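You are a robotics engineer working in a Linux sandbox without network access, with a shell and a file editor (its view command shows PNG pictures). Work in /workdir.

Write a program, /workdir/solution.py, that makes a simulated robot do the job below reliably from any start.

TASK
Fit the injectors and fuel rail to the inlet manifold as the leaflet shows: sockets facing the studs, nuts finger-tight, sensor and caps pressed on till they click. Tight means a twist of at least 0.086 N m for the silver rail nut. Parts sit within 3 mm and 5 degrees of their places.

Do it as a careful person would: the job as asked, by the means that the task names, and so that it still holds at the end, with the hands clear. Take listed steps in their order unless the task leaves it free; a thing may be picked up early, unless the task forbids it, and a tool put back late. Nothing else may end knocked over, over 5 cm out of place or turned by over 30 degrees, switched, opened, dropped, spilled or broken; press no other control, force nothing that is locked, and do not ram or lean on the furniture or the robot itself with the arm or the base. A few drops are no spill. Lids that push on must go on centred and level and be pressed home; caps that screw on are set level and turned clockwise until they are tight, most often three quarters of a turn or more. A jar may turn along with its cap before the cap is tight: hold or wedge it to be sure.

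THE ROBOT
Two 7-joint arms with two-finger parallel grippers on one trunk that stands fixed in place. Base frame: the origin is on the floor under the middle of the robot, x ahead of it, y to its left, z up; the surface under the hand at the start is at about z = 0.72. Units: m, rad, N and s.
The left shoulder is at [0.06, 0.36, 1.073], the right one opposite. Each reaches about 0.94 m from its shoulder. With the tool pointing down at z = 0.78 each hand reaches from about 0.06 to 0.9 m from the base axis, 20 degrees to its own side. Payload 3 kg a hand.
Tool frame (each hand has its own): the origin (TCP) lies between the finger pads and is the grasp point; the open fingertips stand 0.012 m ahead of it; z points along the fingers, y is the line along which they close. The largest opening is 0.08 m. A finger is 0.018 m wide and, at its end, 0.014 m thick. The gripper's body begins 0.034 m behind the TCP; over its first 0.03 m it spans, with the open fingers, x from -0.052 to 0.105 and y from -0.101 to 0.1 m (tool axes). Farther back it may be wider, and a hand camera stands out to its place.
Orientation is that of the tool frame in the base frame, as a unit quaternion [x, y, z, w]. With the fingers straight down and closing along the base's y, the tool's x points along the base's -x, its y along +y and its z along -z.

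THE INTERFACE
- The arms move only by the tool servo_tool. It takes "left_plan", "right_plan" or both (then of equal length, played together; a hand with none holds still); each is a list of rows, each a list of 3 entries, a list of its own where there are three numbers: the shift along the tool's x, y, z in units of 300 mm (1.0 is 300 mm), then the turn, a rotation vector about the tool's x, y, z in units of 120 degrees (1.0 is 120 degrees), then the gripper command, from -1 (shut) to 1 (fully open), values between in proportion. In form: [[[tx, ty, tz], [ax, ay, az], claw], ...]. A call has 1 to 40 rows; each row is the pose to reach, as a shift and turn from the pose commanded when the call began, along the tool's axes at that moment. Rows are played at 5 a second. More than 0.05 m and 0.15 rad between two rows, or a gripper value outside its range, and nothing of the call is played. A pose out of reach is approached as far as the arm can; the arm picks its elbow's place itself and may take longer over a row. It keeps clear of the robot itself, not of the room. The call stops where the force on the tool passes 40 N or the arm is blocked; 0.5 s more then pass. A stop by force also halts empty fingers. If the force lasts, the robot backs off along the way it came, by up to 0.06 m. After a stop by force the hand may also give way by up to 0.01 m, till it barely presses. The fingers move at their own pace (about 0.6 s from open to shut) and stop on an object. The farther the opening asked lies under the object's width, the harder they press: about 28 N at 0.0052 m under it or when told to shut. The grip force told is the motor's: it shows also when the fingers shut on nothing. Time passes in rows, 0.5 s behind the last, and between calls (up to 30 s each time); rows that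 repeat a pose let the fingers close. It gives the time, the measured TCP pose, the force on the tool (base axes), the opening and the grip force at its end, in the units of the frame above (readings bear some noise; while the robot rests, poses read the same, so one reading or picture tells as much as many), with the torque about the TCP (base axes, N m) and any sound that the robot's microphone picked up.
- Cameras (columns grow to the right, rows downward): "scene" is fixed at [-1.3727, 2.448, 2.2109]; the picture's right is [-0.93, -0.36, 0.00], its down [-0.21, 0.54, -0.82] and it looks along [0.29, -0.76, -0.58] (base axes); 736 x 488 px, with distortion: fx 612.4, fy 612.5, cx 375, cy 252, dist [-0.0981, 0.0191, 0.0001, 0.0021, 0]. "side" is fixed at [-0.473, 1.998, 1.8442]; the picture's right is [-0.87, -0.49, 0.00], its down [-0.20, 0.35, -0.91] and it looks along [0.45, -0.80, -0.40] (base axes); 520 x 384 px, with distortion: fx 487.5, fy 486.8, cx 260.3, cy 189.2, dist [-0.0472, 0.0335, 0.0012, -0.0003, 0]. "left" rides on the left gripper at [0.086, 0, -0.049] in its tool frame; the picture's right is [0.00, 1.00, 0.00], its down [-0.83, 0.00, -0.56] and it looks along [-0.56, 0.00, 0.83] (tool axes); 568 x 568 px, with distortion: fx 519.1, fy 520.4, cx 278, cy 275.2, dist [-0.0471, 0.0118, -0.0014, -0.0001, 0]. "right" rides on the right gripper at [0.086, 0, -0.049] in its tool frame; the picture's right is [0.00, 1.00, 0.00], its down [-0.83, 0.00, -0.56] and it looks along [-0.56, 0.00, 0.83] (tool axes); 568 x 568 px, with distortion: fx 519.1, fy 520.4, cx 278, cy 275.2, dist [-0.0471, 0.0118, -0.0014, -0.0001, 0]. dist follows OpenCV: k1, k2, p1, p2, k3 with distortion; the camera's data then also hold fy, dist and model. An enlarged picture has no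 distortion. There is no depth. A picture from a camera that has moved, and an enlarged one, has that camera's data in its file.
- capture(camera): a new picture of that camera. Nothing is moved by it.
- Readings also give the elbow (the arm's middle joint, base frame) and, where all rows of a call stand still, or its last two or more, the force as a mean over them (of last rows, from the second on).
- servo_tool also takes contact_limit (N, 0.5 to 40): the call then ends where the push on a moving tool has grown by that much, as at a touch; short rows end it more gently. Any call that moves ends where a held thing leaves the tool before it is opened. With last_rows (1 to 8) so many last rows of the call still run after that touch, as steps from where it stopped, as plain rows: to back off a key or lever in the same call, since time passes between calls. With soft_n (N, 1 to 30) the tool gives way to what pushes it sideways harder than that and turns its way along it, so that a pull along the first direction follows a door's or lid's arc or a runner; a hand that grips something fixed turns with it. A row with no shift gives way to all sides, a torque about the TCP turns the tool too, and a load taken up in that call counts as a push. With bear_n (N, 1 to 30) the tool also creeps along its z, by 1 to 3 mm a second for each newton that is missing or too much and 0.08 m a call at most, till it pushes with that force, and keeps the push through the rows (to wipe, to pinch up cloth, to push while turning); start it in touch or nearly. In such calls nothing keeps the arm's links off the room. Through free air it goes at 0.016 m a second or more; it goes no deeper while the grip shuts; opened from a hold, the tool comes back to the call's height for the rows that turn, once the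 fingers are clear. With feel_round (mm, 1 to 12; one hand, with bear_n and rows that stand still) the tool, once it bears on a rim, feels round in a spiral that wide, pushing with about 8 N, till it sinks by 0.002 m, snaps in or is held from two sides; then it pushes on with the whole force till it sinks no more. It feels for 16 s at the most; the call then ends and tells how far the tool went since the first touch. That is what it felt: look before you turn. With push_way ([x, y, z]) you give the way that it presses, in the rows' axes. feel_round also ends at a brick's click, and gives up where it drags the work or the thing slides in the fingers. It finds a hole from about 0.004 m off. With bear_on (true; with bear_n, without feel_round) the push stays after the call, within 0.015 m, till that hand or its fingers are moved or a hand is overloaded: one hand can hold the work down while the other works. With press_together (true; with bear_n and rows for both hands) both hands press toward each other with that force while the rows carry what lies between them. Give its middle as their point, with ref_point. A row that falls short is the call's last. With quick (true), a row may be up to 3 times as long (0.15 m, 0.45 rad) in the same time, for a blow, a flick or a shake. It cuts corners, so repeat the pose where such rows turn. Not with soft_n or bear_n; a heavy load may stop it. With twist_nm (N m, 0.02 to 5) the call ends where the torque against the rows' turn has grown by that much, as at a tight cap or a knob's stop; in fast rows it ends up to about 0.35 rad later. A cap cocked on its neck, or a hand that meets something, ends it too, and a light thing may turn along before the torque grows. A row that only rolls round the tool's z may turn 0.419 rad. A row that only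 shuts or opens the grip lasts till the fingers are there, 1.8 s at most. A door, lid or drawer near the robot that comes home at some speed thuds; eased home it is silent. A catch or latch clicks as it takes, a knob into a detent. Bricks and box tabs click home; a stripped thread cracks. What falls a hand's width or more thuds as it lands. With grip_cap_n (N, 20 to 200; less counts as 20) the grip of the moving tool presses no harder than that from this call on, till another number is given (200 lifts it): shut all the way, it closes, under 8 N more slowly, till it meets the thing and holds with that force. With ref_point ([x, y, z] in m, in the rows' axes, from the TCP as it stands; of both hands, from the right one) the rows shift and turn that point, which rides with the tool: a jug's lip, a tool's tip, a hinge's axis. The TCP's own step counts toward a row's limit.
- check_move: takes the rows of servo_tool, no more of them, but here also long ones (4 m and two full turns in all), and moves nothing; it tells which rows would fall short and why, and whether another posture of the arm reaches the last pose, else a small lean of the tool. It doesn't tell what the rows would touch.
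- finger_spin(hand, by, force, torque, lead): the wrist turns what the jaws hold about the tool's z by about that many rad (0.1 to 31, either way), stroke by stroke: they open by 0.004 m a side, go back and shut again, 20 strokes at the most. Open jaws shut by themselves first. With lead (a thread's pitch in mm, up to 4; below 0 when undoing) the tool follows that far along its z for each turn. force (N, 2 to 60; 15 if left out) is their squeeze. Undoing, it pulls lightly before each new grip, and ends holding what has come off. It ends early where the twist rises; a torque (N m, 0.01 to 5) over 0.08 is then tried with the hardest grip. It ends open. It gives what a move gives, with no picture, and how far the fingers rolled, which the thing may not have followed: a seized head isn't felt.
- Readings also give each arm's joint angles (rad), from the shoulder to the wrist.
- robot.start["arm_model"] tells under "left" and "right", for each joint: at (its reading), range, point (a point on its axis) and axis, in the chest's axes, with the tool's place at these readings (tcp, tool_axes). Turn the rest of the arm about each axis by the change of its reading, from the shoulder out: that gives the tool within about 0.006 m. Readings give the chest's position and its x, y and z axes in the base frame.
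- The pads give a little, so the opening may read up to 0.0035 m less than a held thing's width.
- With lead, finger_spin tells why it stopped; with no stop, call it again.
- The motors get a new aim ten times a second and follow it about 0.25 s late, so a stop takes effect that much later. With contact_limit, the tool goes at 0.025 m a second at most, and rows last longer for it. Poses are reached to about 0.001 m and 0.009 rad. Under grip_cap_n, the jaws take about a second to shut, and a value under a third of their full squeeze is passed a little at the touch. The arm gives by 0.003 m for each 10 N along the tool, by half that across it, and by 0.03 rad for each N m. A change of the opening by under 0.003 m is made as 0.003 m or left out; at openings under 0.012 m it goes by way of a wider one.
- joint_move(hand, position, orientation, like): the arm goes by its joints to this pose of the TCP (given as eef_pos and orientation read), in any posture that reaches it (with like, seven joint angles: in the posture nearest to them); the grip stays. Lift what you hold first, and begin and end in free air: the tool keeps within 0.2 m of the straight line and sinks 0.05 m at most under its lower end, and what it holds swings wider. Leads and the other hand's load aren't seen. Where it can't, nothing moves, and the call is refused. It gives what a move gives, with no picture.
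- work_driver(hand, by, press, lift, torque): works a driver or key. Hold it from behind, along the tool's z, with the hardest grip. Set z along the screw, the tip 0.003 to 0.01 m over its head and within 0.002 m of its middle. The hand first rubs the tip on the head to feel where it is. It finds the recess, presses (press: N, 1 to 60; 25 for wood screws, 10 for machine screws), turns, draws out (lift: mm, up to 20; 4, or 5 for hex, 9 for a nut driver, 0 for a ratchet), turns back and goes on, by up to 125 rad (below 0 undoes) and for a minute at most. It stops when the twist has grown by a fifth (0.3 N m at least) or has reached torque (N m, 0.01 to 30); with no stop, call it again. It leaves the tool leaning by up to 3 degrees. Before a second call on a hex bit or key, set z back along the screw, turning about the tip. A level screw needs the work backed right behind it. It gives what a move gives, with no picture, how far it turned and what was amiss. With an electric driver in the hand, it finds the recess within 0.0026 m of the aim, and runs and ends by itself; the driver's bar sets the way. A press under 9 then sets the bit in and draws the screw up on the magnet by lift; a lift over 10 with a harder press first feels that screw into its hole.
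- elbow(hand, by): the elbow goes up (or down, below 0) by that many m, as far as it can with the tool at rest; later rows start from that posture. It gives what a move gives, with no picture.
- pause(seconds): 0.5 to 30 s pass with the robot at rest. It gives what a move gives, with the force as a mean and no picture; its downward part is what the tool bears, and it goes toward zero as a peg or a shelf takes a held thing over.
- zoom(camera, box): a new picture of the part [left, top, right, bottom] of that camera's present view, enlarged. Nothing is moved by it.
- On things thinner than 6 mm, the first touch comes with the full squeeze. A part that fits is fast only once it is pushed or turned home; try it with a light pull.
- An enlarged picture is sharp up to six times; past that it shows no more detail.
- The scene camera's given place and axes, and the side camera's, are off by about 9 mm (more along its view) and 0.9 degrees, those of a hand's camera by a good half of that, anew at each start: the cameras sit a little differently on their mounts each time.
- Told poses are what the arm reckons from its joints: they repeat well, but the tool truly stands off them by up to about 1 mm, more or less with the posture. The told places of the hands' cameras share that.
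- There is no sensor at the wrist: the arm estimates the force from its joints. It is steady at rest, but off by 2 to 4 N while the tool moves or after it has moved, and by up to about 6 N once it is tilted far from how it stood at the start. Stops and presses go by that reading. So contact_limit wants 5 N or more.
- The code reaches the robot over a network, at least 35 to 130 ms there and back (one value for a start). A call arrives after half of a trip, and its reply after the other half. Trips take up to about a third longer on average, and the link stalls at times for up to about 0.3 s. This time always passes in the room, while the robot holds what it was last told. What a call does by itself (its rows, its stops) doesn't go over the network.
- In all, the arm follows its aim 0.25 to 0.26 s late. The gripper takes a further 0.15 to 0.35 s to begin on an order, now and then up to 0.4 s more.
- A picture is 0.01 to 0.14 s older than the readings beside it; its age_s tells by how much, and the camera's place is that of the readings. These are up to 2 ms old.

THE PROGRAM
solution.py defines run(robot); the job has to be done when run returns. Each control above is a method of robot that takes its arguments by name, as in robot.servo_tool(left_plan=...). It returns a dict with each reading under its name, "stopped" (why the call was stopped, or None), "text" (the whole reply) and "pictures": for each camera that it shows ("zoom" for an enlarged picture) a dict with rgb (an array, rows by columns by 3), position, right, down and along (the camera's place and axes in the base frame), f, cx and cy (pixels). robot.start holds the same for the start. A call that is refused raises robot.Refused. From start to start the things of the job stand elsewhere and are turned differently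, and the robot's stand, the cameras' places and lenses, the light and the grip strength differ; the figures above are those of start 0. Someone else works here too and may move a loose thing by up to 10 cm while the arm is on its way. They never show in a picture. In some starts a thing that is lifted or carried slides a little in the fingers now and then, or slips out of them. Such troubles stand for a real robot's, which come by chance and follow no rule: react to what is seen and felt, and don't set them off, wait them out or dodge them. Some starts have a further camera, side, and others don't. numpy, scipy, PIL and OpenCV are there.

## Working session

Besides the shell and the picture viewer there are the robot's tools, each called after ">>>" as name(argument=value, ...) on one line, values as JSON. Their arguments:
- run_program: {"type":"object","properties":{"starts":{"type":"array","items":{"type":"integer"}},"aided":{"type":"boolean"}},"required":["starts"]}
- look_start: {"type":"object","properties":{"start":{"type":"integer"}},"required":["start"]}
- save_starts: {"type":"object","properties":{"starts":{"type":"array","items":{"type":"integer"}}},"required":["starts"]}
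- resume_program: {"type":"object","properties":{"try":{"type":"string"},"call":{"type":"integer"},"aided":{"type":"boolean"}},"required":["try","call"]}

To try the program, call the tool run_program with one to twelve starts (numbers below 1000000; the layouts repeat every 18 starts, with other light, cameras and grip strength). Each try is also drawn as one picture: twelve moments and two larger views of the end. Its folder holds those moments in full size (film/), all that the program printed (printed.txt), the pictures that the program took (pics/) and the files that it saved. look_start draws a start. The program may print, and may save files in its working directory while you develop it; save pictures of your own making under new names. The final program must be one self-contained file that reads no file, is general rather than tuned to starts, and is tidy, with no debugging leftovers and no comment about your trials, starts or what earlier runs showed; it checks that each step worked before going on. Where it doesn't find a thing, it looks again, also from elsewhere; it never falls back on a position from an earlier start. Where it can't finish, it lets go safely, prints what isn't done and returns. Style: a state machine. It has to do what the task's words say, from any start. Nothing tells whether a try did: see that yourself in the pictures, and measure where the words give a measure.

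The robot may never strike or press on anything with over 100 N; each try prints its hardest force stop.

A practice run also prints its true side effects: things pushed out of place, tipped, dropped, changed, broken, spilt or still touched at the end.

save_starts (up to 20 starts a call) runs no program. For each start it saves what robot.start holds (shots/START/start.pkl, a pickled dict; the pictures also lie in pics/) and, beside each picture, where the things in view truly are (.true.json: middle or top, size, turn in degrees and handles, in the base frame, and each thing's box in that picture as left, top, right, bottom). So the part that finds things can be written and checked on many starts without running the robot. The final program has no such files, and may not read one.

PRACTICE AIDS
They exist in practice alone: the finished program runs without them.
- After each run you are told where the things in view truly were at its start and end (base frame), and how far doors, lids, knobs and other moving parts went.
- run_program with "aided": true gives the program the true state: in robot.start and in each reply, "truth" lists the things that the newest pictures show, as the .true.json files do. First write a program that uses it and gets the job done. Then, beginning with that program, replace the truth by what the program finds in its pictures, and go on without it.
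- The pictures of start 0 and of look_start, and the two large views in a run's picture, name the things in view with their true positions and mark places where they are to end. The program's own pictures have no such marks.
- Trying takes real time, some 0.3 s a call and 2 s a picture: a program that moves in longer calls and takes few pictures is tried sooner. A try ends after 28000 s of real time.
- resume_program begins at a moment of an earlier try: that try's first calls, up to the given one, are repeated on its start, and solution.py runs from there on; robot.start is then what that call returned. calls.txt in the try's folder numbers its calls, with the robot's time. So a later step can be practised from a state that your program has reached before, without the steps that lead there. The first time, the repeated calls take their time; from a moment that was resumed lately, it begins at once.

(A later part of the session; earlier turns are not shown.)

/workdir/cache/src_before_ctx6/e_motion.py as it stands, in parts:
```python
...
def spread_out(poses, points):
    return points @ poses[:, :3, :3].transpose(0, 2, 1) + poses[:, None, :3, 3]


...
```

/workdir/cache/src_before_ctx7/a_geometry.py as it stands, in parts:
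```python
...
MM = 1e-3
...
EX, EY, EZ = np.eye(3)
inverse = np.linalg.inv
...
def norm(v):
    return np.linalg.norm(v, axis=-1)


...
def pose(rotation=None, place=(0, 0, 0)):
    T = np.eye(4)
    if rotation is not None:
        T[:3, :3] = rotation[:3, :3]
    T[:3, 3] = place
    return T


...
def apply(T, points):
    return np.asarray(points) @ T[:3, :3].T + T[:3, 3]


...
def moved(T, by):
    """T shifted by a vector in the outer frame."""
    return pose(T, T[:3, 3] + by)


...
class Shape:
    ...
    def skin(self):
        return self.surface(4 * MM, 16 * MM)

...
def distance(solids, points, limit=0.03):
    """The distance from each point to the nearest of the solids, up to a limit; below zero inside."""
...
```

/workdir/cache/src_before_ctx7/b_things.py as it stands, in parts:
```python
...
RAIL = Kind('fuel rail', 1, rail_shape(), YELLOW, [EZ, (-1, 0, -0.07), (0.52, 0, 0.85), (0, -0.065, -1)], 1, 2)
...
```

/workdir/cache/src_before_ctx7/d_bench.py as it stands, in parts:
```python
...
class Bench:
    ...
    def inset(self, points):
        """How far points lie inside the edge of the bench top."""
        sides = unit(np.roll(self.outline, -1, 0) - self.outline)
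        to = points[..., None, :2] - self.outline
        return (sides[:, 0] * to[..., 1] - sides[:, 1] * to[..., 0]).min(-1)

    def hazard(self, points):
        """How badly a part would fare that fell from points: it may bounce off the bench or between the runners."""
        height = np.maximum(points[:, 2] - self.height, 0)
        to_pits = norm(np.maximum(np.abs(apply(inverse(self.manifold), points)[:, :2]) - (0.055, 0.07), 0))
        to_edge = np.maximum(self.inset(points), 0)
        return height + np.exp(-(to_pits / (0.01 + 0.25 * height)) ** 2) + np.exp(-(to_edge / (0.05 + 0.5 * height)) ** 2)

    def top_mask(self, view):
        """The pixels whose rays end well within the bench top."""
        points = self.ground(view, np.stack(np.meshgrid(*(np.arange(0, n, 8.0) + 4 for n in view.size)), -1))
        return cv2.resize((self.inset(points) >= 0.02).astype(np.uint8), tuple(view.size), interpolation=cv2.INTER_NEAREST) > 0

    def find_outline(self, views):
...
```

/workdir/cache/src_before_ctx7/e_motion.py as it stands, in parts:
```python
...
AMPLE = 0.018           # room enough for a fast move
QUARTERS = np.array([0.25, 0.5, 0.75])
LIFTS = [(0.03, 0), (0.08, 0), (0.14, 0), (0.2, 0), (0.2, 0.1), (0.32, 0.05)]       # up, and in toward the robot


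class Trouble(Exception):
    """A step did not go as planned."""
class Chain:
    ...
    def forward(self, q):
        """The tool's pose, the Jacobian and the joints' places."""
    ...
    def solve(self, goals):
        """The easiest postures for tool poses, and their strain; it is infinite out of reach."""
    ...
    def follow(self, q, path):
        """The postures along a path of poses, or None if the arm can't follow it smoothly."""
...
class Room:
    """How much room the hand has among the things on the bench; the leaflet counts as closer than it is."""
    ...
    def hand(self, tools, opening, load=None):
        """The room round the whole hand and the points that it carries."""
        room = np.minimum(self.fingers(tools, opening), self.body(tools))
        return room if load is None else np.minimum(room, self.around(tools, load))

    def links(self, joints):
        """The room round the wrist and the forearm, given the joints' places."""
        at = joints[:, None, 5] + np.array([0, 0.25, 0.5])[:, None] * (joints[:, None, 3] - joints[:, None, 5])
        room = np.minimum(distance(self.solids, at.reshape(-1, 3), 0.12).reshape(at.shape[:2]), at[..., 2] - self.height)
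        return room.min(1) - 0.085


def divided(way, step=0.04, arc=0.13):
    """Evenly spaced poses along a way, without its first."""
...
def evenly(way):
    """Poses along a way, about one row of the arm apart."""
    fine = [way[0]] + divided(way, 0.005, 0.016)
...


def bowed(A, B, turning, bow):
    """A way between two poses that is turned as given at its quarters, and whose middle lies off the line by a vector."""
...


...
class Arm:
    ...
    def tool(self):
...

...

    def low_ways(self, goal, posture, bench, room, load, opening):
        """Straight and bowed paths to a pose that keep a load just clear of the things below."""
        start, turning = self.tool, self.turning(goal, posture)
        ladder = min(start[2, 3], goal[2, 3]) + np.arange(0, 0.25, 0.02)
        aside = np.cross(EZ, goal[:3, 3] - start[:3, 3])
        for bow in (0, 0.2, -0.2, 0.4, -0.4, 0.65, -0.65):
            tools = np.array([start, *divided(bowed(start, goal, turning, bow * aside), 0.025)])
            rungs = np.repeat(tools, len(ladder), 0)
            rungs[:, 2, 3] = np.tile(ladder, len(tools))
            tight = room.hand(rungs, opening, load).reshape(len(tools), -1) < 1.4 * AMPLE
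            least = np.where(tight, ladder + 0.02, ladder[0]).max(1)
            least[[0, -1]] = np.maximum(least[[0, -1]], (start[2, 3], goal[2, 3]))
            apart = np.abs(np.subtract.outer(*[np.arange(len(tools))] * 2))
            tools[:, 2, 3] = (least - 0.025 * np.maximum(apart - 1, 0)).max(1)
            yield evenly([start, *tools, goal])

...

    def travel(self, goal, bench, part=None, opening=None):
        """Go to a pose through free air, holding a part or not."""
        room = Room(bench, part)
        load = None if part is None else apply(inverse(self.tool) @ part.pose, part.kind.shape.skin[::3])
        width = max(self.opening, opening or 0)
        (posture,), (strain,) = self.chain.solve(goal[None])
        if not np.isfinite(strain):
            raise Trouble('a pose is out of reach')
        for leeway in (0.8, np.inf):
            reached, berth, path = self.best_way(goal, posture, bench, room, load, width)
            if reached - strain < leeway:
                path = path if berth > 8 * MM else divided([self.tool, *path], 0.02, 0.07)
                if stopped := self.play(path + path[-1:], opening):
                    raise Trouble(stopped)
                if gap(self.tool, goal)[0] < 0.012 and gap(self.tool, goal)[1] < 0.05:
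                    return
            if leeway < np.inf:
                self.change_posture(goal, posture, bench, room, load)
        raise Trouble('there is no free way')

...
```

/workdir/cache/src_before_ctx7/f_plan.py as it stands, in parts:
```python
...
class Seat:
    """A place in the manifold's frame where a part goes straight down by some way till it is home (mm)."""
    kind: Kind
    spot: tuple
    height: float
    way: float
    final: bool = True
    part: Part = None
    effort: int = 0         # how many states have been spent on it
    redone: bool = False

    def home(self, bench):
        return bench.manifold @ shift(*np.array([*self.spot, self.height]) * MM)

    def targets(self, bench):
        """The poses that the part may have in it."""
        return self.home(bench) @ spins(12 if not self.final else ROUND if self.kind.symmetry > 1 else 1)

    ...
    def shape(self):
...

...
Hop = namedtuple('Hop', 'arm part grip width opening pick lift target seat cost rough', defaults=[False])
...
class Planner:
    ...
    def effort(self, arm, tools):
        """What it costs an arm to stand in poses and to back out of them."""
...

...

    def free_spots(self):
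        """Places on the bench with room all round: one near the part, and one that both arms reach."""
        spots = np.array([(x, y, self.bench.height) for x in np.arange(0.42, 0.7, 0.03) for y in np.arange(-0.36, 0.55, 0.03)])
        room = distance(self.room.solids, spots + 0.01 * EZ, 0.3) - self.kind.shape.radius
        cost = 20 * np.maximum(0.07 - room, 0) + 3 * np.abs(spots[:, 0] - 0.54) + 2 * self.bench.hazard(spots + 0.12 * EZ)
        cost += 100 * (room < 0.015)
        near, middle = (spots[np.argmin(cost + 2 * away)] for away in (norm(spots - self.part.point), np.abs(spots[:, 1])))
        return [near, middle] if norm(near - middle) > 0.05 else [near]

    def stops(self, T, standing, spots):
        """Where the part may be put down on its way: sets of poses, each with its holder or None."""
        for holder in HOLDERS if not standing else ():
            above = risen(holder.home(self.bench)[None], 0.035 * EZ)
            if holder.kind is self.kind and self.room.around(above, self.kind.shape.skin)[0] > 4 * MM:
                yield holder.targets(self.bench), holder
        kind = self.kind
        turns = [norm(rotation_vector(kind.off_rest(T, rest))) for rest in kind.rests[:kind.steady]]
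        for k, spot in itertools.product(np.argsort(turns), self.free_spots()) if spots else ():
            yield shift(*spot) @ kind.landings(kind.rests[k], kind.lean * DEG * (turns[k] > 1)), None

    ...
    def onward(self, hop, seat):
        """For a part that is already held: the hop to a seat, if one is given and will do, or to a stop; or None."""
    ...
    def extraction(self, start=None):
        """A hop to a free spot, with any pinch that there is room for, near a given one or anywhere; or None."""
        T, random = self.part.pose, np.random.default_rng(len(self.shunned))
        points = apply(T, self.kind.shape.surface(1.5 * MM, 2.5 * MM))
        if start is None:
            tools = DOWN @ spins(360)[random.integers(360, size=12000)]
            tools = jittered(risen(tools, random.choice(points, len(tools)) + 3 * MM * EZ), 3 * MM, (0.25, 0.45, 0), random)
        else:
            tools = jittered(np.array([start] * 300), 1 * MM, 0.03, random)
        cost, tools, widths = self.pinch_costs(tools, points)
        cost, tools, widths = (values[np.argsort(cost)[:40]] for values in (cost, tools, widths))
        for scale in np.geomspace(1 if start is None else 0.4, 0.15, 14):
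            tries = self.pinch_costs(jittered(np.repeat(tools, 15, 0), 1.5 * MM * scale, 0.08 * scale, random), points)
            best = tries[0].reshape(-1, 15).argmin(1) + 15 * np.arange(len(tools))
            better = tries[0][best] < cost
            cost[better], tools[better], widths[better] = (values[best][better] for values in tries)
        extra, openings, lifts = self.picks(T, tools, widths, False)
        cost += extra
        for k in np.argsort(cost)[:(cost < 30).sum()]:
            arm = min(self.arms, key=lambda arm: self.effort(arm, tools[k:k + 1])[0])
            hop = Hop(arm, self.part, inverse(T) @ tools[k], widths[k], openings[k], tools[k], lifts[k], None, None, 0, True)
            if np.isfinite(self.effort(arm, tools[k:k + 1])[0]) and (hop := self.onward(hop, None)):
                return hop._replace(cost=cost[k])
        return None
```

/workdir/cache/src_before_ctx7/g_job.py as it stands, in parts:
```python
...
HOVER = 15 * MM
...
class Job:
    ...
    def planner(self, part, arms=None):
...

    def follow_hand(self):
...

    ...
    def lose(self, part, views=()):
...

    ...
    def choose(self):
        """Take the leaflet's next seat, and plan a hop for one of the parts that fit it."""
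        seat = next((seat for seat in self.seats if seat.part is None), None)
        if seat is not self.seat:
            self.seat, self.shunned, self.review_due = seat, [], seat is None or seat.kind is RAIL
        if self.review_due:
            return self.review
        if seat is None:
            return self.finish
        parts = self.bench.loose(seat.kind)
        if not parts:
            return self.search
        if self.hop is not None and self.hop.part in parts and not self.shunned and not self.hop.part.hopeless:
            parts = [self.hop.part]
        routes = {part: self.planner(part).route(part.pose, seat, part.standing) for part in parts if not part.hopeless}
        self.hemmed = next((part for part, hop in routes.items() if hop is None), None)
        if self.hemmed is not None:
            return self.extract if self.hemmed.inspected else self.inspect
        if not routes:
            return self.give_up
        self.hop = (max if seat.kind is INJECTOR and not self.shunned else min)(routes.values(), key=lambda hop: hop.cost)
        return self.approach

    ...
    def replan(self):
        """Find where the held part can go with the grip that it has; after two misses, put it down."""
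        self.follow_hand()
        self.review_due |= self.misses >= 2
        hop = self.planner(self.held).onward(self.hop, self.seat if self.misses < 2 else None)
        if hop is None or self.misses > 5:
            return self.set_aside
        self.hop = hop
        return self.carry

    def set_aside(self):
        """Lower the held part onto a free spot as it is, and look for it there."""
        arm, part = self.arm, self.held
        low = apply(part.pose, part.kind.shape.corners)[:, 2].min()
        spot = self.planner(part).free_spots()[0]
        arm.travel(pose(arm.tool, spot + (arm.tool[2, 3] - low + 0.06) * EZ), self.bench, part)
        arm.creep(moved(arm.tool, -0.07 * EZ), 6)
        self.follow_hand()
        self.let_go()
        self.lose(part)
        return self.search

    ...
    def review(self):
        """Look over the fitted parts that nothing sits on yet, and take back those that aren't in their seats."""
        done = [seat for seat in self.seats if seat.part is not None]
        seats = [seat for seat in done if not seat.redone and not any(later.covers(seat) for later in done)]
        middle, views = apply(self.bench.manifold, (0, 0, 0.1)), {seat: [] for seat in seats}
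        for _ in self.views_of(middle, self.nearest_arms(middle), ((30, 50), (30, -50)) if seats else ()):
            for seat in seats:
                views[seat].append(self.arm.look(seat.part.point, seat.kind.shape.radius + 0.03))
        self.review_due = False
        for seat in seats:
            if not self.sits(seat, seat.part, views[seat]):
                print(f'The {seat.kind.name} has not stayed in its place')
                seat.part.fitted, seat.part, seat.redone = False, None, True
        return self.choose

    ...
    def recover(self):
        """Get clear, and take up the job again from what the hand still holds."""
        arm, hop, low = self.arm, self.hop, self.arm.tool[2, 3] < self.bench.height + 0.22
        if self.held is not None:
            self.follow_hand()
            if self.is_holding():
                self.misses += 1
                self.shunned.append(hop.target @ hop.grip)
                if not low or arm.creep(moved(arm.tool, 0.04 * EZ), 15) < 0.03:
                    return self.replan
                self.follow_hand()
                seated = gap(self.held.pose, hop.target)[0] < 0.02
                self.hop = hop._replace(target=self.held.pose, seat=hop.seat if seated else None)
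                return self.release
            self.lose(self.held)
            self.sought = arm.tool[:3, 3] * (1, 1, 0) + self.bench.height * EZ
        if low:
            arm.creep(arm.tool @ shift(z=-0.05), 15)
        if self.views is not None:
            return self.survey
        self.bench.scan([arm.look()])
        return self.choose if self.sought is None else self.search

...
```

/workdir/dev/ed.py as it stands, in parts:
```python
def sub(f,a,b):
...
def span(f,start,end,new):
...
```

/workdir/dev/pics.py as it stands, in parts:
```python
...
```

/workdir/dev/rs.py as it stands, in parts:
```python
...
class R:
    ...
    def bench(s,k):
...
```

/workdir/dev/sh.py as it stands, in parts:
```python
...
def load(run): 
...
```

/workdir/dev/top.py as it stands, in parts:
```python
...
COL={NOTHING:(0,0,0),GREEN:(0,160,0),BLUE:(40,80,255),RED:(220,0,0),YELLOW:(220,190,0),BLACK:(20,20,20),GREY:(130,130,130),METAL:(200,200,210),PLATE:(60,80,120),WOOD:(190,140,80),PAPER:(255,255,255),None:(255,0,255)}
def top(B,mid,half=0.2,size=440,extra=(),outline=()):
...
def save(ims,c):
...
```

```bash
cd /workdir && cat src/c_vision.py && cat dev/fake.py
```

```text
# ---------------------------------------------------------------------------------------------
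# Pictures, and fitting shapes to them
# ---------------------------------------------------------------------------------------------

class Camera:
    """What has been learnt about a hand camera: its place on the tool and its colour cast."""

    def __init__(self, mount):
        self.mount = mount
        self.cast = None


class View:
    """An undistorted picture from a hand camera."""

    def __init__(self, picture, camera, tool, opening):
        self.rgb = picture['rgb'].astype(np.float32)
        self.f, self.centre = picture['f'], np.array([picture['cx'], picture['cy']])
        self.size = np.array(self.rgb.shape[1::-1])
        self.camera, self.tool, self.opening = camera, tool, opening
        self.fingers = [solid for T in finger_poses(opening) for solid in FINGER.placed(tool @ T)]

    @property
    def place(self):
        return self.tool @ self.camera.mount

    @property
    def eye(self):
        return self.place[:3, 3]

    def project(self, points):
        local = apply(inverse(self.place), points)
        depth = np.maximum(local[..., 2], 0.01)
        return local[..., :2] / depth[..., None] * self.f + self.centre, depth

    def rays(self, pixels):
        """Directions through pixels, of unit depth."""
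        flat = (np.asarray(pixels) - self.centre) / self.f
        return np.concatenate([flat, np.ones_like(flat[..., :1])], -1) @ self.place[:3, :3].T

    def on_level(self, pixel, height):
        ray = self.rays(pixel)
        return self.eye + ray * (height - self.eye[2]) / min(ray[2], -1e-3)

    def frames(self, points, border=4):
        pixels, _ = self.project(points)
        return ((pixels > border) & (pixels < self.size - 1 - border)).all(-1)

    def shows(self, point, blockers=(), border=4):
        return self.frames(point, border) and not hidden([*blockers, *self.fingers], self.eye, point[None])[0]

    @cached_property
    def tones(self):
        """Redness, blueness and brightness on a log scale, with the bench at zero."""
        level = np.log(cv2.GaussianBlur(self.rgb, (0, 0), 0.7) + 6)
        tones = np.dstack([level[..., 0] - level[..., 1], level[..., 2] - level[..., 1], level.max(-1)])
        some = tones[::4, ::4].reshape(-1, 3)
        cast, tolerance = ((0.06, -0.24), 0.15) if self.camera.cast is None else (self.camera.cast, 0.05)
        bench = (np.abs(some[:, :2] - cast) < tolerance).all(1)
        if bench.mean() > 0.3 or self.camera.cast is None:
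            cast = np.median(some[bench, :2], 0) if bench.any() else np.array(cast)
            self.camera.cast = cast if self.camera.cast is None else self.camera.cast
        return tones - np.float32([*cast, np.percentile(some[:, 2], 65)])

    @cached_property
    def smooth(self):
        return cv2.GaussianBlur(np.sqrt(self.rgb + 8), (0, 0), 0.8)

    def grain(self, blur):
        """How strongly and which way the edges run round each pixel, as a vector at twice the angle of their normal."""
        u, v = (cv2.Sobel(self.smooth, -1, *order, scale=0.25) for order in ((1, 0), (0, 1)))
        uu, uv, vv = (u * u).sum(-1), (u * v).sum(-1), (v * v).sum(-1)
        return cv2.GaussianBlur(np.dstack([uu - vv, 2 * uv]) / (uu + vv + 0.25)[..., None], (0, 0), blur)

    def steps(self, pixels, normals, reach):
        """Where the colour steps along lines through pixels: offsets in pixels, and weights."""
        k = np.arange(-reach - 2, reach + 3, dtype=np.float32)
        line = pixels[:, None] + k[None, :, None] * normals[:, None]
        across = normals[:, None, ::-1] * (1.5, -1.5)
        profile = sum(cv2.remap(self.smooth, (line + s * across).astype(np.float32), None, cv2.INTER_LINEAR,
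                                borderMode=cv2.BORDER_REPLICATE) for s in (-1, 0, 1)) / 3
        slope = norm(profile[:, 2:] - profile[:, :-2])
        a, b, c = slope[:, :-2], slope[:, 1:-1], slope[:, 2:]
        peak = (b > a) & (b >= c) & (b > 0.15)
        return k[2:-2] + np.where(peak, 0.5 * (a - c) / np.minimum(a - 2 * b + c, -1e-6), 0), peak * b * b / (b * b + 0.25)


def likeness(tones, colour):
    """How well pixels fit a colour, from -1 to 1."""
    red, blue, bright = np.moveaxis(tones, -1, 0)
    dull = np.minimum(0.3 - np.abs(red), 0.45 - blue + red) / 0.06
    if colour == GREEN:
        fit = np.minimum(-red - blue - 0.6, -red - 0.25) / 0.2
    elif colour == BLUE:
        fit = (blue - red - 1.0) / 0.1
    elif colour == RED:
        fit = (red - 0.6) / 0.15
    elif colour == YELLOW:
        fit = np.minimum(-blue - 2 * np.maximum(red, 0.08) - 0.02, red + 0.3) / 0.12
    elif colour == BLACK:
        fit = np.minimum.reduce([(-bright - 0.4) / 0.15, (blue - 0.18 * bright - 0.22) / 0.05, (0.45 - blue + red) / 0.08])
    elif colour == PLATE:
        fit = np.minimum(blue - red - 0.42, 1.05 - blue + red) / 0.08
    elif colour == WOOD:
        fit = np.minimum(red - 0.09, -blue - 0.05) / 0.05
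    elif colour == METAL:
        fit = np.minimum(np.maximum((blue - 0.065) / 0.035, -0.6), dull)
        fit = np.minimum(fit, np.maximum((bright + 1.0) / 0.25, 0))
    else:
        fit = np.minimum((blue - 0.05) / 0.03, dull if colour == GREY else 1)
    return np.clip(fit, -1, 1)


def paint(canvas, solids, pixels, depths, value=None):
    """Draw solids in their colours, far ones first, given their corners' pixels and depths."""
    ends = np.cumsum([0] + [len(solid.corners) for solid in solids])
    nearness = np.add.reduceat(depths, ends[:-1]) / np.diff(ends) if solids else []
    fine = np.clip(pixels * 16, -2e5, 2e5).round().astype(np.int32)
    for k in np.argsort(nearness)[::-1]:
        cv2.fillConvexPoly(canvas, cv2.convexHull(fine[ends[k]:ends[k + 1]]), value or solids[k].colour, shift=4)
    return canvas


def silhouette(view, solids, grow=0):
    """The pixels of a view that solids cover."""
    mask = np.zeros(view.rgb.shape[:2], np.uint8)
    if solids:
        paint(mask, solids, *view.project(np.vstack([solid.corners for solid in solids])), value=1)
    return cv2.dilate(mask, np.ones((2 * grow + 1, 2 * grow + 1))) > 0


class Patch:
    """The piece of a view around a point, which tells how well a shape's colours lie on it."""

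    def __init__(self, view, shape, point, slack, known=(), mask=None):
        self.view, self.shape, self.to_camera = view, shape, inverse(view.place)
        pixel, depth = view.project(point)
        half = (shape.radius + slack) * view.f / depth
        self.scale = min(2.0, 60 / half)
        self.origin, count = pixel - half, round(2 * half * self.scale)
        self.grain = depth / view.f / self.scale
        self.weight = 0.2 / depth
        self.area = (self.grain / MM) ** 2 * self.weight
        grid = np.stack(np.meshgrid(np.arange(count), np.arange(count)), -1) / self.scale + self.origin
        tones = cv2.remap(view.tones, grid.astype(np.float32), None, cv2.INTER_LINEAR)
        front = (view.eye + view.rays(grid) * (depth - min(shape.radius, 12 * MM))).reshape(-1, 3)
        self.open = (((grid > 0) & (grid < view.size - 1)).all(-1)
                     & ~hidden([*known, *view.fingers], view.eye, front).reshape(count, count))
        if mask is not None:
            self.open &= cv2.remap(mask.astype(np.uint8), grid.astype(np.float32), None, cv2.INTER_NEAREST) > 0
        self.behind = np.zeros((count, count), np.uint8)
        for low in (True, False):
            if solids := [solid for solid in known if (solid.colour == PLATE) == low]:
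                paint(self.behind, solids, *self._project(np.vstack([solid.corners for solid in solids]), np.eye(4)))
        self.fits = np.zeros((PAPER + 1, count, count), np.float32)
        for colour in {solid.colour for solid in shape.solids}:
            taken = np.isin(self.behind, (GREY, METAL, PAPER) if colour in (GREY, METAL, PAPER) else colour)
            self.fits[colour] = likeness(tones, colour) * self.open * ~taken
        self.bare = np.abs(tones[..., 1]) < 0.09
        self.index = np.arange(count * count)

    def _project(self, points, T):
        local = apply(self.to_camera @ T, points)
        depth = np.maximum(local[:, 2], 0.01)
        return (local[:, :2] / depth[:, None] * self.view.f + self.view.centre - self.origin) * self.scale, depth

    def _labels(self, T):
        return paint(np.zeros(self.open.shape, np.uint8), self.shape.solids, *self._project(self.shape.corners, T))

    def score(self, T):
        labels = self._labels(T).ravel()
        return self.fits.ravel()[labels.astype(np.intp) * len(labels) + self.index].sum() * self.area

    def best_score(self, T):
        """What the score would be if all that shows of the shape had its colours, and how much shows."""
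        covered = self._labels(T) > 0
        return (covered & self.open).sum() * self.area, (covered & self.open).sum() / max(covered.sum(), 1)

    def spill(self, T, colour):
        """The share of a band round the shape that has its colour too, or is neither bench nor a known thing."""
        away = cv2.distanceTransform((self._labels(T) == 0).astype(np.uint8), cv2.DIST_L2, 3) * self.grain
        band = (away > 2 * MM) & (away < 5 * MM) & self.open
        return ((self.fits[colour] > 0) | (~self.bare & (self.behind == 0)))[band].sum() / max(band.sum(), 1)


def climb(patches, T, pivot, axes, step, finest=0.2 * MM, outer=np.eye(4)):
    """Shift and turn a shape along some axes of an outer frame while its colours fit better."""
    lever = 0.6 * patches[0].shape.radius
    best = sum(patch.score(T) for patch in patches)
    while step >= finest:
        for _ in range(12):
            before = best
            for axis in axes:
                for sign in (1, -1):
                    frame = pose(outer, apply(T, pivot))
                    trial = frame @ nudge(np.eye(6)[axis] * sign * (step if axis < 3 else step / lever)) @ inverse(frame) @ T
                    score = sum(patch.score(trial) for patch in patches)
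                    if score > best:
                        best, T = score, trial
                        break
            if best == before:
                break
        step /= 2
    return best, T


def quality(patches, T):
    """How well a shape's colours fit, from -1 to 1."""
    return sum(patch.score(T) for patch in patches) / max(sum(patch.best_score(T)[0] for patch in patches), 1.0)


def edges_in_sight(view, shape, T, blockers):
    """The edge points of a shape that a view shows: their places, pixels, depths and normals in the picture."""
    points, tangents, probes = shape.edges(apply(inverse(T), view.eye))
    points, tangents, probes = apply(T, points), tangents @ T[:3, :3].T, apply(T, probes)
    keep = np.flatnonzero(view.frames(points, 6))
    keep = keep[~hidden([*shape.placed(T), *blockers, *view.fingers], view.eye, probes[keep])]
    pixels, depth = view.project(points[keep])
    return points[keep], pixels, depth, unit((view.project(points[keep] + 1e-4 * tangents[keep])[0] - pixels)[:, ::-1] * (1, -1))


def match_edges(shape, poses, views, blockers, reach):
    """Each pose shifted on the level to where its edges best meet the pictures', the best first."""
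    steps = np.arange(-reach, reach, 1.2 * MM)
    shifts, point = np.array(list(itertools.product(steps, steps, [0]))), apply(poses[0], shape.middle)
    scores = np.zeros((len(poses), len(shifts)))
    for view in views:
        pixel, depth = view.project(point)
        grain, moves = view.grain(0.5 * MM * view.f / depth), view.project(point + shifts)[0] - pixel
        for score, T in zip(scores, poses):
            _, pixels, _, normals = edges_in_sight(view, shape, T, blockers)
            if len(pixels) > 10:
                u, v = normals[::2].T
                found = cv2.remap(grain, (pixels[::2] + moves[:, None]).astype(np.float32), None, cv2.INTER_NEAREST)
                score += (found * np.column_stack([u * u - v * v, 2 * u * v])).sum((1, 2)) / math.sqrt(len(u))
    return [moved(poses[k], shifts[scores[k].argmax()]) for k in np.argsort(-scores.max(1))]


def edge_terms(view, shape, T, blockers, blur):
    """For each edge point in sight: its place, how its pixel follows a shift, and the steps near it."""
    points, pixels, depth, normals = edges_in_sight(view, shape, T, blockers)
    if len(points) < 5:
        return None
    scale = view.f / depth
    slope = np.column_stack([normals, -(normals * (pixels - view.centre)).sum(1) / view.f]) * scale[:, None]
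    width = np.maximum(blur * scale, 0.7)
    return points, slope @ view.place[:3, :3].T, width, view.steps(pixels, normals, min(60, math.ceil(3 * width.max()) + 1))


def lever_terms(points, slopes, frame):
    """How the pixels follow a small shift and turn in a frame."""
    slopes = slopes @ frame[:3, :3]
    return np.hstack([slopes, np.cross(apply(inverse(frame), points), slopes)])


def fit_edges(shape, T, views, spread, blur, frame=None, blockers=(), calibrate=False):
    """Move a shape till its edges lie on the pictures'; give its pose and the share of edges found.

    spread is how far it may shift (mm) and turn (degrees) in the frame, blur how far off the edges
    may be at first. To calibrate, the camera's mount and each view's own small error move too.
    """
    frame = pose(None, apply(T, shape.middle)) if frame is None else frame
    units = np.array([MM] * 3 + [DEG] * 3)
    sigma = np.maximum(spread, 1e-3) * units
    if calibrate:
        sigma = np.concatenate([sigma, (4, 4, 10, 0.6, 0.6, 0.6) * units] + [(0.3, 0.3, 0.3, 0.03, 0.03, 0.03) * units] * len(views))
    x, start, found = np.zeros(len(sigma)), T, 0.0
    mount = views[0].camera.mount
    for width in np.geomspace(blur, 0.12 * MM, round(2 * math.log(blur / MM) + 6)):
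        terms = []
        for k, view in enumerate(views):
            if (seen := edge_terms(view, shape, T, blockers, width)) is not None:
                points, slopes, widths, (offsets, weights) = seen
                J = np.zeros((len(points), len(x)))
                J[:, :6] = lever_terms(points, slopes, frame)
                if calibrate:
                    J[:, 6:12] = J[:, 12 + 6 * k:18 + 6 * k] = -lever_terms(points, slopes, view.place)
                    offsets = offsets - (J[:, 12:] @ x[12:])[:, None]
                terms.append((J, widths, offsets, weights))
        if not terms:
            return start, 0.0
        dx = np.zeros(len(x))
        for _ in range(6):
            H, g, shares = np.diag(sigma ** -2.0), -x / sigma ** 2, []
            for J, widths, offsets, weights in terms:
                near = weights * np.exp(-0.5 * ((offsets - (J @ dx)[:, None]) / widths[:, None]) ** 2)
                total = near.sum(1)
                weight = total / (total + 0.15) / widths ** 2 * shape.spacing / 6
                H += J.T @ (J * weight[:, None])
                g += J.T @ (weight * (near * offsets).sum(1) / np.maximum(total, 1e-9))
                shares.append(near.max(1))
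            dx = np.linalg.solve(H, g)
        x += dx
        T, found = frame @ nudge(x[:6]) @ inverse(frame) @ start, np.concatenate(shares).mean()
        if calibrate:
            views[0].camera.mount = mount @ nudge(x[6:12])
    return T, found


from lib import *
class Fake:
    class Refused(Exception): pass
    def __init__(s,n): s.start=pickle.load(open(f'/workdir/shots/{n}/start.pkl','rb'))
def bench(n):
    B=Bench(); parts,B.manifold,B.leaflet,B.outline=pickle.load(open(f'/tmp/bench{n}.pk','rb')); B.height=B.manifold[2,3]
    B.parts=[Part(KINDS[k],T) for k,T in parts]; return B
if __name__=='__main__':
    link=Link(Fake(0)); B=bench(0)
    for n in ('left','right'):
        arm=Arm(link,n); arm.camera=Camera(NOM)
        for s,h in ((35,-65),(5,-10),(45,0),(35,65)):
            t=time.time(); T=arm.viewpoint(apply(B.manifold,(0.01,0,0.06)),(0.3,0.38,0.46),s*DEG,h*DEG,B); t1=time.time()
            q,c=arm.chain.solve(T[None]); room=Room(B); t2=time.time()
            p=next(arm.ways(T,q[0],B)); t3=time.time(); ok=arm.has_room(p,room,None,.08); t4=time.time(); qq=arm.chain.follow(arm.joints,p)
            print(n,T[:3,3],(T@NOM)[:3,2],q[0],c,len(p),ok,None if qq is None else (qq[-1],arm.chain.strain(qq[-1:])),np.diff([t,t1,t2,t3,t4,time.time()]))
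```

```bash
cd /workdir && cat > /tmp/e1.py <<'EOF'
from ed import *
# 1. free spots that the arms reach
span('f_plan.py','    def free_spots(self):','    def stops(','''    def free_spots(self):
        """Places on the bench with room all round: one near the part that some arm reaches, and one that all reach."""
        spots = np.array([(x, y, self.bench.height) for x in np.arange(0.39, 0.7, 0.03) for y in np.arange(-0.42, 0.61, 0.03)])
        room = distance(self.room.solids, spots + 0.01 * EZ, 0.3) - self.kind.shape.radius
        cost = 20 * np.maximum(0.07 - room, 0) + 3 * np.abs(spots[:, 0] - 0.54) + 2 * self.bench.hazard(spots + 0.12 * EZ)
        cost += 100 * (room < 0.015)
        stretch = np.array([20 * np.maximum(norm(spots + 0.2 * EZ - arm.chain.points[0]) - 0.7, 0) for arm in self.arms])
        near = spots[np.argmin(cost + stretch.min(0) + 2 * norm(spots - self.part.point))]
        middle = spots[np.argmin(cost + stretch.max(0) + 2 * np.abs(spots[:, 1]))]
        return [near, middle] if norm(near - middle) > 0.05 else [near]

''')
span('f_plan.py','        for k in np.argsort(cost)[:(cost < 30).sum()]:',None,'''        for k in np.argsort(cost)[:(cost < 30).sum()]:
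            efforts = {arm: self.effort(arm, tools[k:k + 1])[0] for arm in self.arms}
            for arm in sorted(self.arms, key=efforts.get):
                hop = Hop(arm, self.part, inverse(T) @ tools[k], widths[k], openings[k], tools[k], lifts[k], None, None, 0, True)
                if np.isfinite(efforts[arm]) and (hop := self.onward(hop, None)):
                    return hop._replace(cost=cost[k])
        return None


''')
sub('f_plan.py','    redone: bool = False','    redone: int = 0')
sub('g_job.py','hop = self.planner(self.held).onward(','hop = self.planner(self.held, [self.arm]).onward(')
sub('g_job.py','spot = self.planner(part).free_spots()[0]','spot = self.planner(part, [arm]).free_spots()[0]')
# 2. review after a drop
sub('g_job.py','if not seat.redone and not any','if seat.redone < 3 and not any')
sub('g_job.py','''                seat.part.fitted, seat.part, seat.redone = False, None, True
''','''                seat.part.fitted, seat.part = False, None
                seat.redone += 1
''')
sub('g_job.py','''            self.lose(self.held)
            self.sought = arm.tool[:3, 3] * (1, 1, 0) + self.bench.height * EZ
''','''            self.lose(self.held)
            self.sought, self.review_due = arm.tool[:3, 3] * (1, 1, 0) + self.bench.height * EZ, True
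''')
sub('g_job.py','''            self.seat, self.shunned, self.review_due = seat, [], seat is None or seat.kind is RAIL
''','''            self.seat, self.shunned = seat, []
            self.review_due |= seat is None or seat.kind is RAIL
''')
# 3. tracks
span('d_bench.py','    def hazard(self, points):','    def top_mask','''    def hazard(self, points):
        """How badly a part would fare that fell from points: between the runners, behind the plenum or off the bench."""
        height, local = np.maximum(points[:, 2] - self.height, 0), apply(inverse(self.manifold), points)[:, :2]

        def nearness(outside, scatter):
            return 1 / (1 + np.exp(np.clip(outside / scatter, -20, 20)))
        pits = nearness((np.abs(local - (0.009, 0)) - (0.066, 0.078)).max(1), 0.003 + 0.05 * height)
        behind = nearness(np.maximum(0.075 - local[:, 0], np.abs(local[:, 1]) - 0.3), 0.01 + 0.1 * height)
        edge = nearness(self.inset(points) - 0.04, 0.01 + 0.15 * height)
        return 0.02 + 0.15 * height + pits + 0.3 * behind + edge

''')
sub('e_motion.py','''LIFTS = [(0.03, 0), (0.08, 0), (0.14, 0), (0.2, 0), (0.2, 0.1), (0.32, 0.05)]       # up, and in toward the robot
''','''LIFTS = [(0.03, 0), (0.08, 0), (0.14, 0), (0.2, 0), (0.2, 0.1), (0.32, 0.05)]       # up, and in toward the robot
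BOWS = (0, 0.2, -0.2, 0.4, -0.4, 0.65, -0.65)
GATES = [(-0.12, y, 0) for y in (0, -0.04, 0.04, -0.08, 0.08)] + [(x, y, 0) for x in (-0.1, 0, 0.075) for y in (-0.16, 0.16)]
''')
span('e_motion.py','    def low_ways(','    def travel(','''    def tracks(self, goal, posture, bench):
        """Ways to a pose, direct or by a gate at the manifold's side, that pass over little where a part may get lost."""
        start, turning = self.tool, self.turning(goal, posture)

        def risk(way):
            places = np.array(way)[:, :3, 3]
            gone = np.cumsum([0, *norm(np.diff(places, axis=0))])
            steps = np.arange(0, gone[-1], 0.01)
            return bench.hazard(np.column_stack([np.interp(steps, gone, axis) for axis in places.T])).sum()
        gates = [goal] + [pose(goal, (x, y, goal[2, 3])) for x, y, _ in apply(bench.manifold, GATES)]
        ways = [min(([*bowed(start, gate, turning, bow * np.cross(EZ, gate[:3, 3] - start[:3, 3])), goal] for bow in BOWS), key=risk)
                for gate in gates]
        return ways[:1] + sorted(ways[1:], key=risk)[:4]

    def low_ways(self, goal, posture, bench, room, load, opening):
        """Paths along the tracks to a pose that keep a load just clear of the things below."""
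        start = self.tool
        ladder = min(start[2, 3], goal[2, 3]) + np.arange(0, 0.25, 0.02)
        for track in self.tracks(goal, posture, bench):
            tools = np.array([start, *divided(track, 0.025)])
            rungs = np.repeat(tools, len(ladder), 0)
            rungs[:, 2, 3] = np.tile(ladder, len(tools))
            tight = room.hand(rungs, opening, load).reshape(len(tools), -1) < 1.4 * AMPLE
            least = np.where(tight, ladder + 0.02, ladder[0]).max(1)
            least[[0, -1]] = np.maximum(least[[0, -1]], (start[2, 3], goal[2, 3]))
            apart = np.abs(np.subtract.outer(*[np.arange(len(tools))] * 2))
            tools[:, 2, 3] = (least - 0.025 * np.maximum(apart - 1, 0)).max(1)
            yield evenly([start, *tools, goal])

    def best_way(self, goal, posture, bench, room, load, opening):
        """The path to a pose that has most room, is safest for a load and leaves the arm most at ease; its strain and room."""
        def risk(path):
            return 0 if load is None else bench.hazard(spread_out(np.array(path), load.mean(0)[None])[:, 0]).sum()
        options, paths = [], self.ways(goal, posture, bench)
        if load is not None:
            paths = sorted([*paths, *self.low_ways(goal, posture, bench, room, load, opening)], key=risk)
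        for path in paths:
            berth = self.berth(path, room, load, opening)
            postures = self.chain.follow(self.joints, path) if berth > 3 * MM else None
            if postures is not None and room.links(self.chain.forward(postures)[2]).min() > 0:
                strain = self.chain.strain(postures[-1:])[0]
                options.append((strain + 3 * (1 - berth / AMPLE) ** 2 + 0.3 * risk(path), strain, berth, path))
                if sum(option[2] == AMPLE for option in options) > 3 * (strain > self.chain.strain(posture[None])[0] + 0.5):
                    break
        return min(options, key=lambda option: option[0], default=(np.inf, np.inf, 0, None))[1:]

''')
EOF
./py /tmp/e1.py && ./build.sh && cat dev/top.py && cat dev/lib.py | head -30 && cat py
```

```text
from fake import *
COL={NOTHING:(0,0,0),GREEN:(0,160,0),BLUE:(40,80,255),RED:(220,0,0),YELLOW:(220,190,0),BLACK:(20,20,20),GREY:(130,130,130),METAL:(200,200,210),PLATE:(60,80,120),WOOD:(190,140,80),PAPER:(255,255,255),None:(255,0,255)}
def top(B,mid,half=0.2,size=440,extra=(),outline=()):
    im=np.full((size,size,3),(150,135,105),np.uint8); f=lambda P:((np.column_stack([-(P[:,1]-mid[1]),-(P[:,0]-mid[0])])/half+1)*size/2*16).astype(np.int32)
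    for s in sorted(B.solids()+list(extra),key=lambda s:s.corners[:,2].max()):
        h=cv2.convexHull(f(s.corners)); cv2.fillConvexPoly(im,h,COL[s.colour],cv2.LINE_AA,4); cv2.polylines(im,[h],True,(0,0,0),1,cv2.LINE_AA,4)
    for s,c in outline: cv2.polylines(im,[cv2.convexHull(f(s.corners))],True,c,1,cv2.LINE_AA,4)
    return im
def save(ims,c):
    ims=ims+[ims[0]*0]*(-len(ims)%c); cv2.imwrite('/tmp/m.png',np.vstack([np.hstack(ims[k:k+c]) for k in range(0,len(ims),c)])[...,::-1])
if __name__=='__main__':
    ims=[]
    for n,(x,y) in ((0,(-96,95)),(9,(0,160)),(5,(232,341)),(11,(0,0)),(12,(120,0)),(17,(0,0))):
        B=bench(n); im=top(B,apply(B.manifold,(x*MM,y*MM,0))); cv2.putText(im,str(n),(5,25),0,0.9,(255,255,255),2); ims.append(im)
        print(n,B.manifold[:2,3],[((apply(inverse(B.manifold),p.point)*1e3).round().tolist(),p.pose[:3,2].round(2).tolist(),p.pose[:3,0].round(2).tolist()) for p in B.loose(INJECTOR if n!=12 else SEAL)])
    save(ims,3)
import sys,glob,pickle,time,json; sys.path.insert(0,'/workdir/dev')
from sh import load,grid
exec(compile(''.join(open(f).read() for f in sorted(glob.glob('/workdir/src/*.py'))),'/workdir/solution.py','exec'))
np.set_printoptions(precision=2,suppress=True,linewidth=170)
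NOM=pose(np.array([[0,1,0],[-0.8266,0,-0.5628],[-0.5628,0,0.8266]]).T,(0.086,0,-0.0485))
def told(P):
    U,_,V=np.linalg.svd(np.array([P['right'],P['down'],P['along']]).T); return pose(U@V,P['position'])
def mkview(P,cams):
    P=dict(P)
    if 'dist' in P:
        K=np.array([[P['f'],0,P['cx']],[0,P['fy'],P['cy']],[0,0,1]]); K2=np.array([[504.9,0,277.7],[0,504.9,274.2],[0,0,1]])
        P['rgb']=cv2.undistort(P['rgb'],K,np.array(P['dist']),None,K2); P.update(f=504.9,cx=277.7,cy=274.2)
    v=View(P,cams[P['arm']],pose(told(P)@inverse(NOM),P['pose'][0]),P['width']); v.truth=P.get('truth'); v.arm=P['arm']; v.tag=P['tag']; v.P=P; return v
def survey(s):
    cams={n:Camera(NOM.copy()) for n in ('left','right')}
    return [mkview(P,cams) for P in pickle.load(open(sorted(glob.glob(f'/workdir/runs/0[01][901]_start{s}/log.pkl'))[-1],'rb'))]
def overlay(view,things,size=568,col=(255,0,255)):
    im=cv2.resize(view.rgb.clip(0,255).astype(np.uint8),(size,size))
    for shape,T in things:
        e=edge_terms(view,shape,T,[],1e-4)
        if e is None: continue
        for u,v in (view.project(e[0])[0]+.5)*size/568-.5: cv2.circle(im,(int(u*8),int(v*8)),2,col,-1,cv2.LINE_AA,3)
    return im
#!/bin/sh
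PYTHONPATH=/workdir/dev:$PYTHONPATH exec python3 "$@"
```

```bash
cd /workdir && cat > dev/t_carry.py <<'EOF'
from rs import *
from top import top,save
ims=[]
for run,ks in eval(sys.argv[1]):
    r=R(run); im=None
    for k in ks or [k for k,s in enumerate(r.S) if s['state']=='carry']:
        job=r.job(k); hop,arm,B=job.hop,job.arm,job.bench; job.follow_hand(); part=job.held
        goal=moved(hop.target@hop.grip,((hop.seat.way*MM if hop.seat else 0)+HOVER)*EZ); room=Room(B,part); load=apply(inverse(arm.tool)@part.pose,part.kind.shape.skin[::3])
        (q,),(s0,)=arm.chain.solve(goal[None]); t=time.time()
        st,berth,path=arm.best_way(goal,q,B,room,load,arm.opening); t=time.time()-t
        f=lambda p:'none' if p is None else 'n%d hz%.1f top%.0f'%(len(p),B.hazard(spread_out(np.array(p),load).mean(1)).sum(),(spread_out(np.array(p),load).mean(1)[:,2].max()-B.height)*1e3)
        print(run[-2:],k,part.kind.name[:6],'%.1fs'%t,f(path),'b%.0f s%.1f'%(berth*1e3,st-s0),end=' | ')
        mid=apply(B.manifold,(-0.05,0,0)); half=0.42; size=600
        if im is None: im=top(B,mid,half,size); ims.append(im)
        if path is not None:
            P=np.vstack([apply(part.pose,part.kind.shape.middle),spread_out(np.array(path),load).mean(1)]); px=((np.column_stack([-(P[:,1]-mid[1]),-(P[:,0]-mid[0])])/half+1)*size/2).astype(np.int32)
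            from top import COL
            cv2.polylines(im,[px],False,COL[part.kind.colour],1,cv2.LINE_AA)
            for p in px: cv2.circle(im,tuple(map(int,p)),2,COL[part.kind.colour],-1)
    print()
save(ims,2)
EOF
./py dev/t_carry.py "[('020_start14',[]),('020_start7',[]),('020_start16',[]),('018_start2',[])]"
```

```text
14 5 seal 0.8s n25 hz1.7 top145 b18 s0.0 | 14 18 seal 0.6s n16 hz1.7 top145 b18 s-0.0 | 14 25 seal 1.2s n27 hz1.1 top181 b18 s-0.0 | 14 31 seal 0.5s n14 hz5.2 top185 b18 s0.0 | 
t7 5 seal 0.5s n15 hz1.2 top126 b18 s0.0 | t7 12 seal 0.5s n10 hz5.2 top186 b18 s0.0 | t7 19 seal 0.6s n11 hz0.9 top81 b18 s0.0 | t7 28 inject 0.6s n12 hz0.4 top64 b18 s-0.0 | t7 34 inject 0.8s n17 hz0.6 top92 b18 s0.4 | t7 40 inject 0.5s n19 hz1.7 top153 b18 s0.0 | t7 47 inject 1.2s n31 hz1.6 top171 b18 s0.1 | t7 53 inject 0.8s n26 hz4.1 top174 b18 s0.0 | t7 67 inject 0.7s n16 hz0.7 top106 b18 s0.1 | t7 73 inject 0.5s n10 hz3.3 top131 b15 s0.0 | 
16 5 seal 0.4s n10 hz1.2 top146 b18 s0.0 | 16 12 seal 0.6s n11 hz4.5 top141 b18 s0.0 | 16 19 seal 1.7s n19 hz1.9 top226 b15 s0.0 | 16 26 inject 1.1s n24 hz0.9 top110 b18 s0.7 | 16 32 inject 0.9s n17 hz0.7 top107 b18 s0.1 | 16 38 inject 0.6s n21 hz1.8 top153 b18 s0.0 | 16 45 inject 1.7s n52 hz2.0 top142 b18 s0.3 | 16 51 inject 0.5s n15 hz3.7 top173 b18 s0.0 | 16 58 inject 0.9s n22 hz0.8 top108 b18 s0.1 | 16 64 inject 0.4s n9 hz1.1 top131 b18 s0.0 | 16 71 spacer 0.4s n7 hz1.5 top184 b18 s0.0 | 16 78 spacer 0.6s n18 hz1.8 top195 b18 s0.0 | 16 87 fuel r 0.6s n18 hz3.8 top199 b18 s0.0 | 16 94 rail n 0.4s n7 hz1.5 top184 b18 s0.0 | 16 102 rail n 0.5s n9 hz1.5 top185 b18 s0.0 | 16 110 red ca 0.5s n12 hz1.0 top189 b18 s0.0 | 16 117 yellow 0.6s n10 hz2.4 top164 b18 s0.0 | 16 124 air se 1.2s n27 hz0.8 top52 b18 s0.0 | 16 130 air se 1.1s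 n29 hz2.7 top122 b18 s0.0 | 
t2 5 seal 0.7s n24 hz2.2 top146 b18 s0.0 | t2 12 seal 0.6s n10 hz4.5 top96 b16 s0.0 | t2 19 seal 0.6s n19 hz3.1 top127 b18 s0.0 | t2 26 inject 0.9s n21 hz0.7 top92 b18 s-0.0 | t2 32 inject 0.5s n17 hz1.7 top154 b18 s0.0 | t2 39 inject 1.2s n36 hz1.4 top138 b18 s0.0 | t2 45 inject 0.5s n15 hz3.7 top174 b18 s0.0 | t2 47 inject 0.2s n1 hz1.0 top131 b18 s0.0 | t2 54 inject 1.0s n23 hz0.9 top147 b18 s0.1 | t2 60 inject 0.4s n9 hz1.2 top131 b18 s0.0 | t2 67 spacer 0.4s n6 hz1.4 top184 b18 s0.0 | t2 74 spacer 0.4s n6 hz1.4 top184 b18 s0.0 | t2 83 fuel r 0.7s n16 hz4.1 top199 b18 s0.0 | t2 90 rail n 0.4s n6 hz1.3 top174 b18 s0.0 | t2 98 rail n 0.9s n20 hz1.9 top185 b18 s0.0 | t2 106 red ca 0.7s n18 hz1.1 top188 b18 s0.0 | t2 113 yellow 0.9s n24 hz2.7 top128 b18 s0.0 | t2 120 air se 0.7s n12 hz0.3 top48 b18 s-0.0 | t2 126 air se 2.3s n47 hz2.7 top192 b18 s0.0 | t2 132 air se 1.1s n33 hz2.8 top122 b18 s0.0 | 
```

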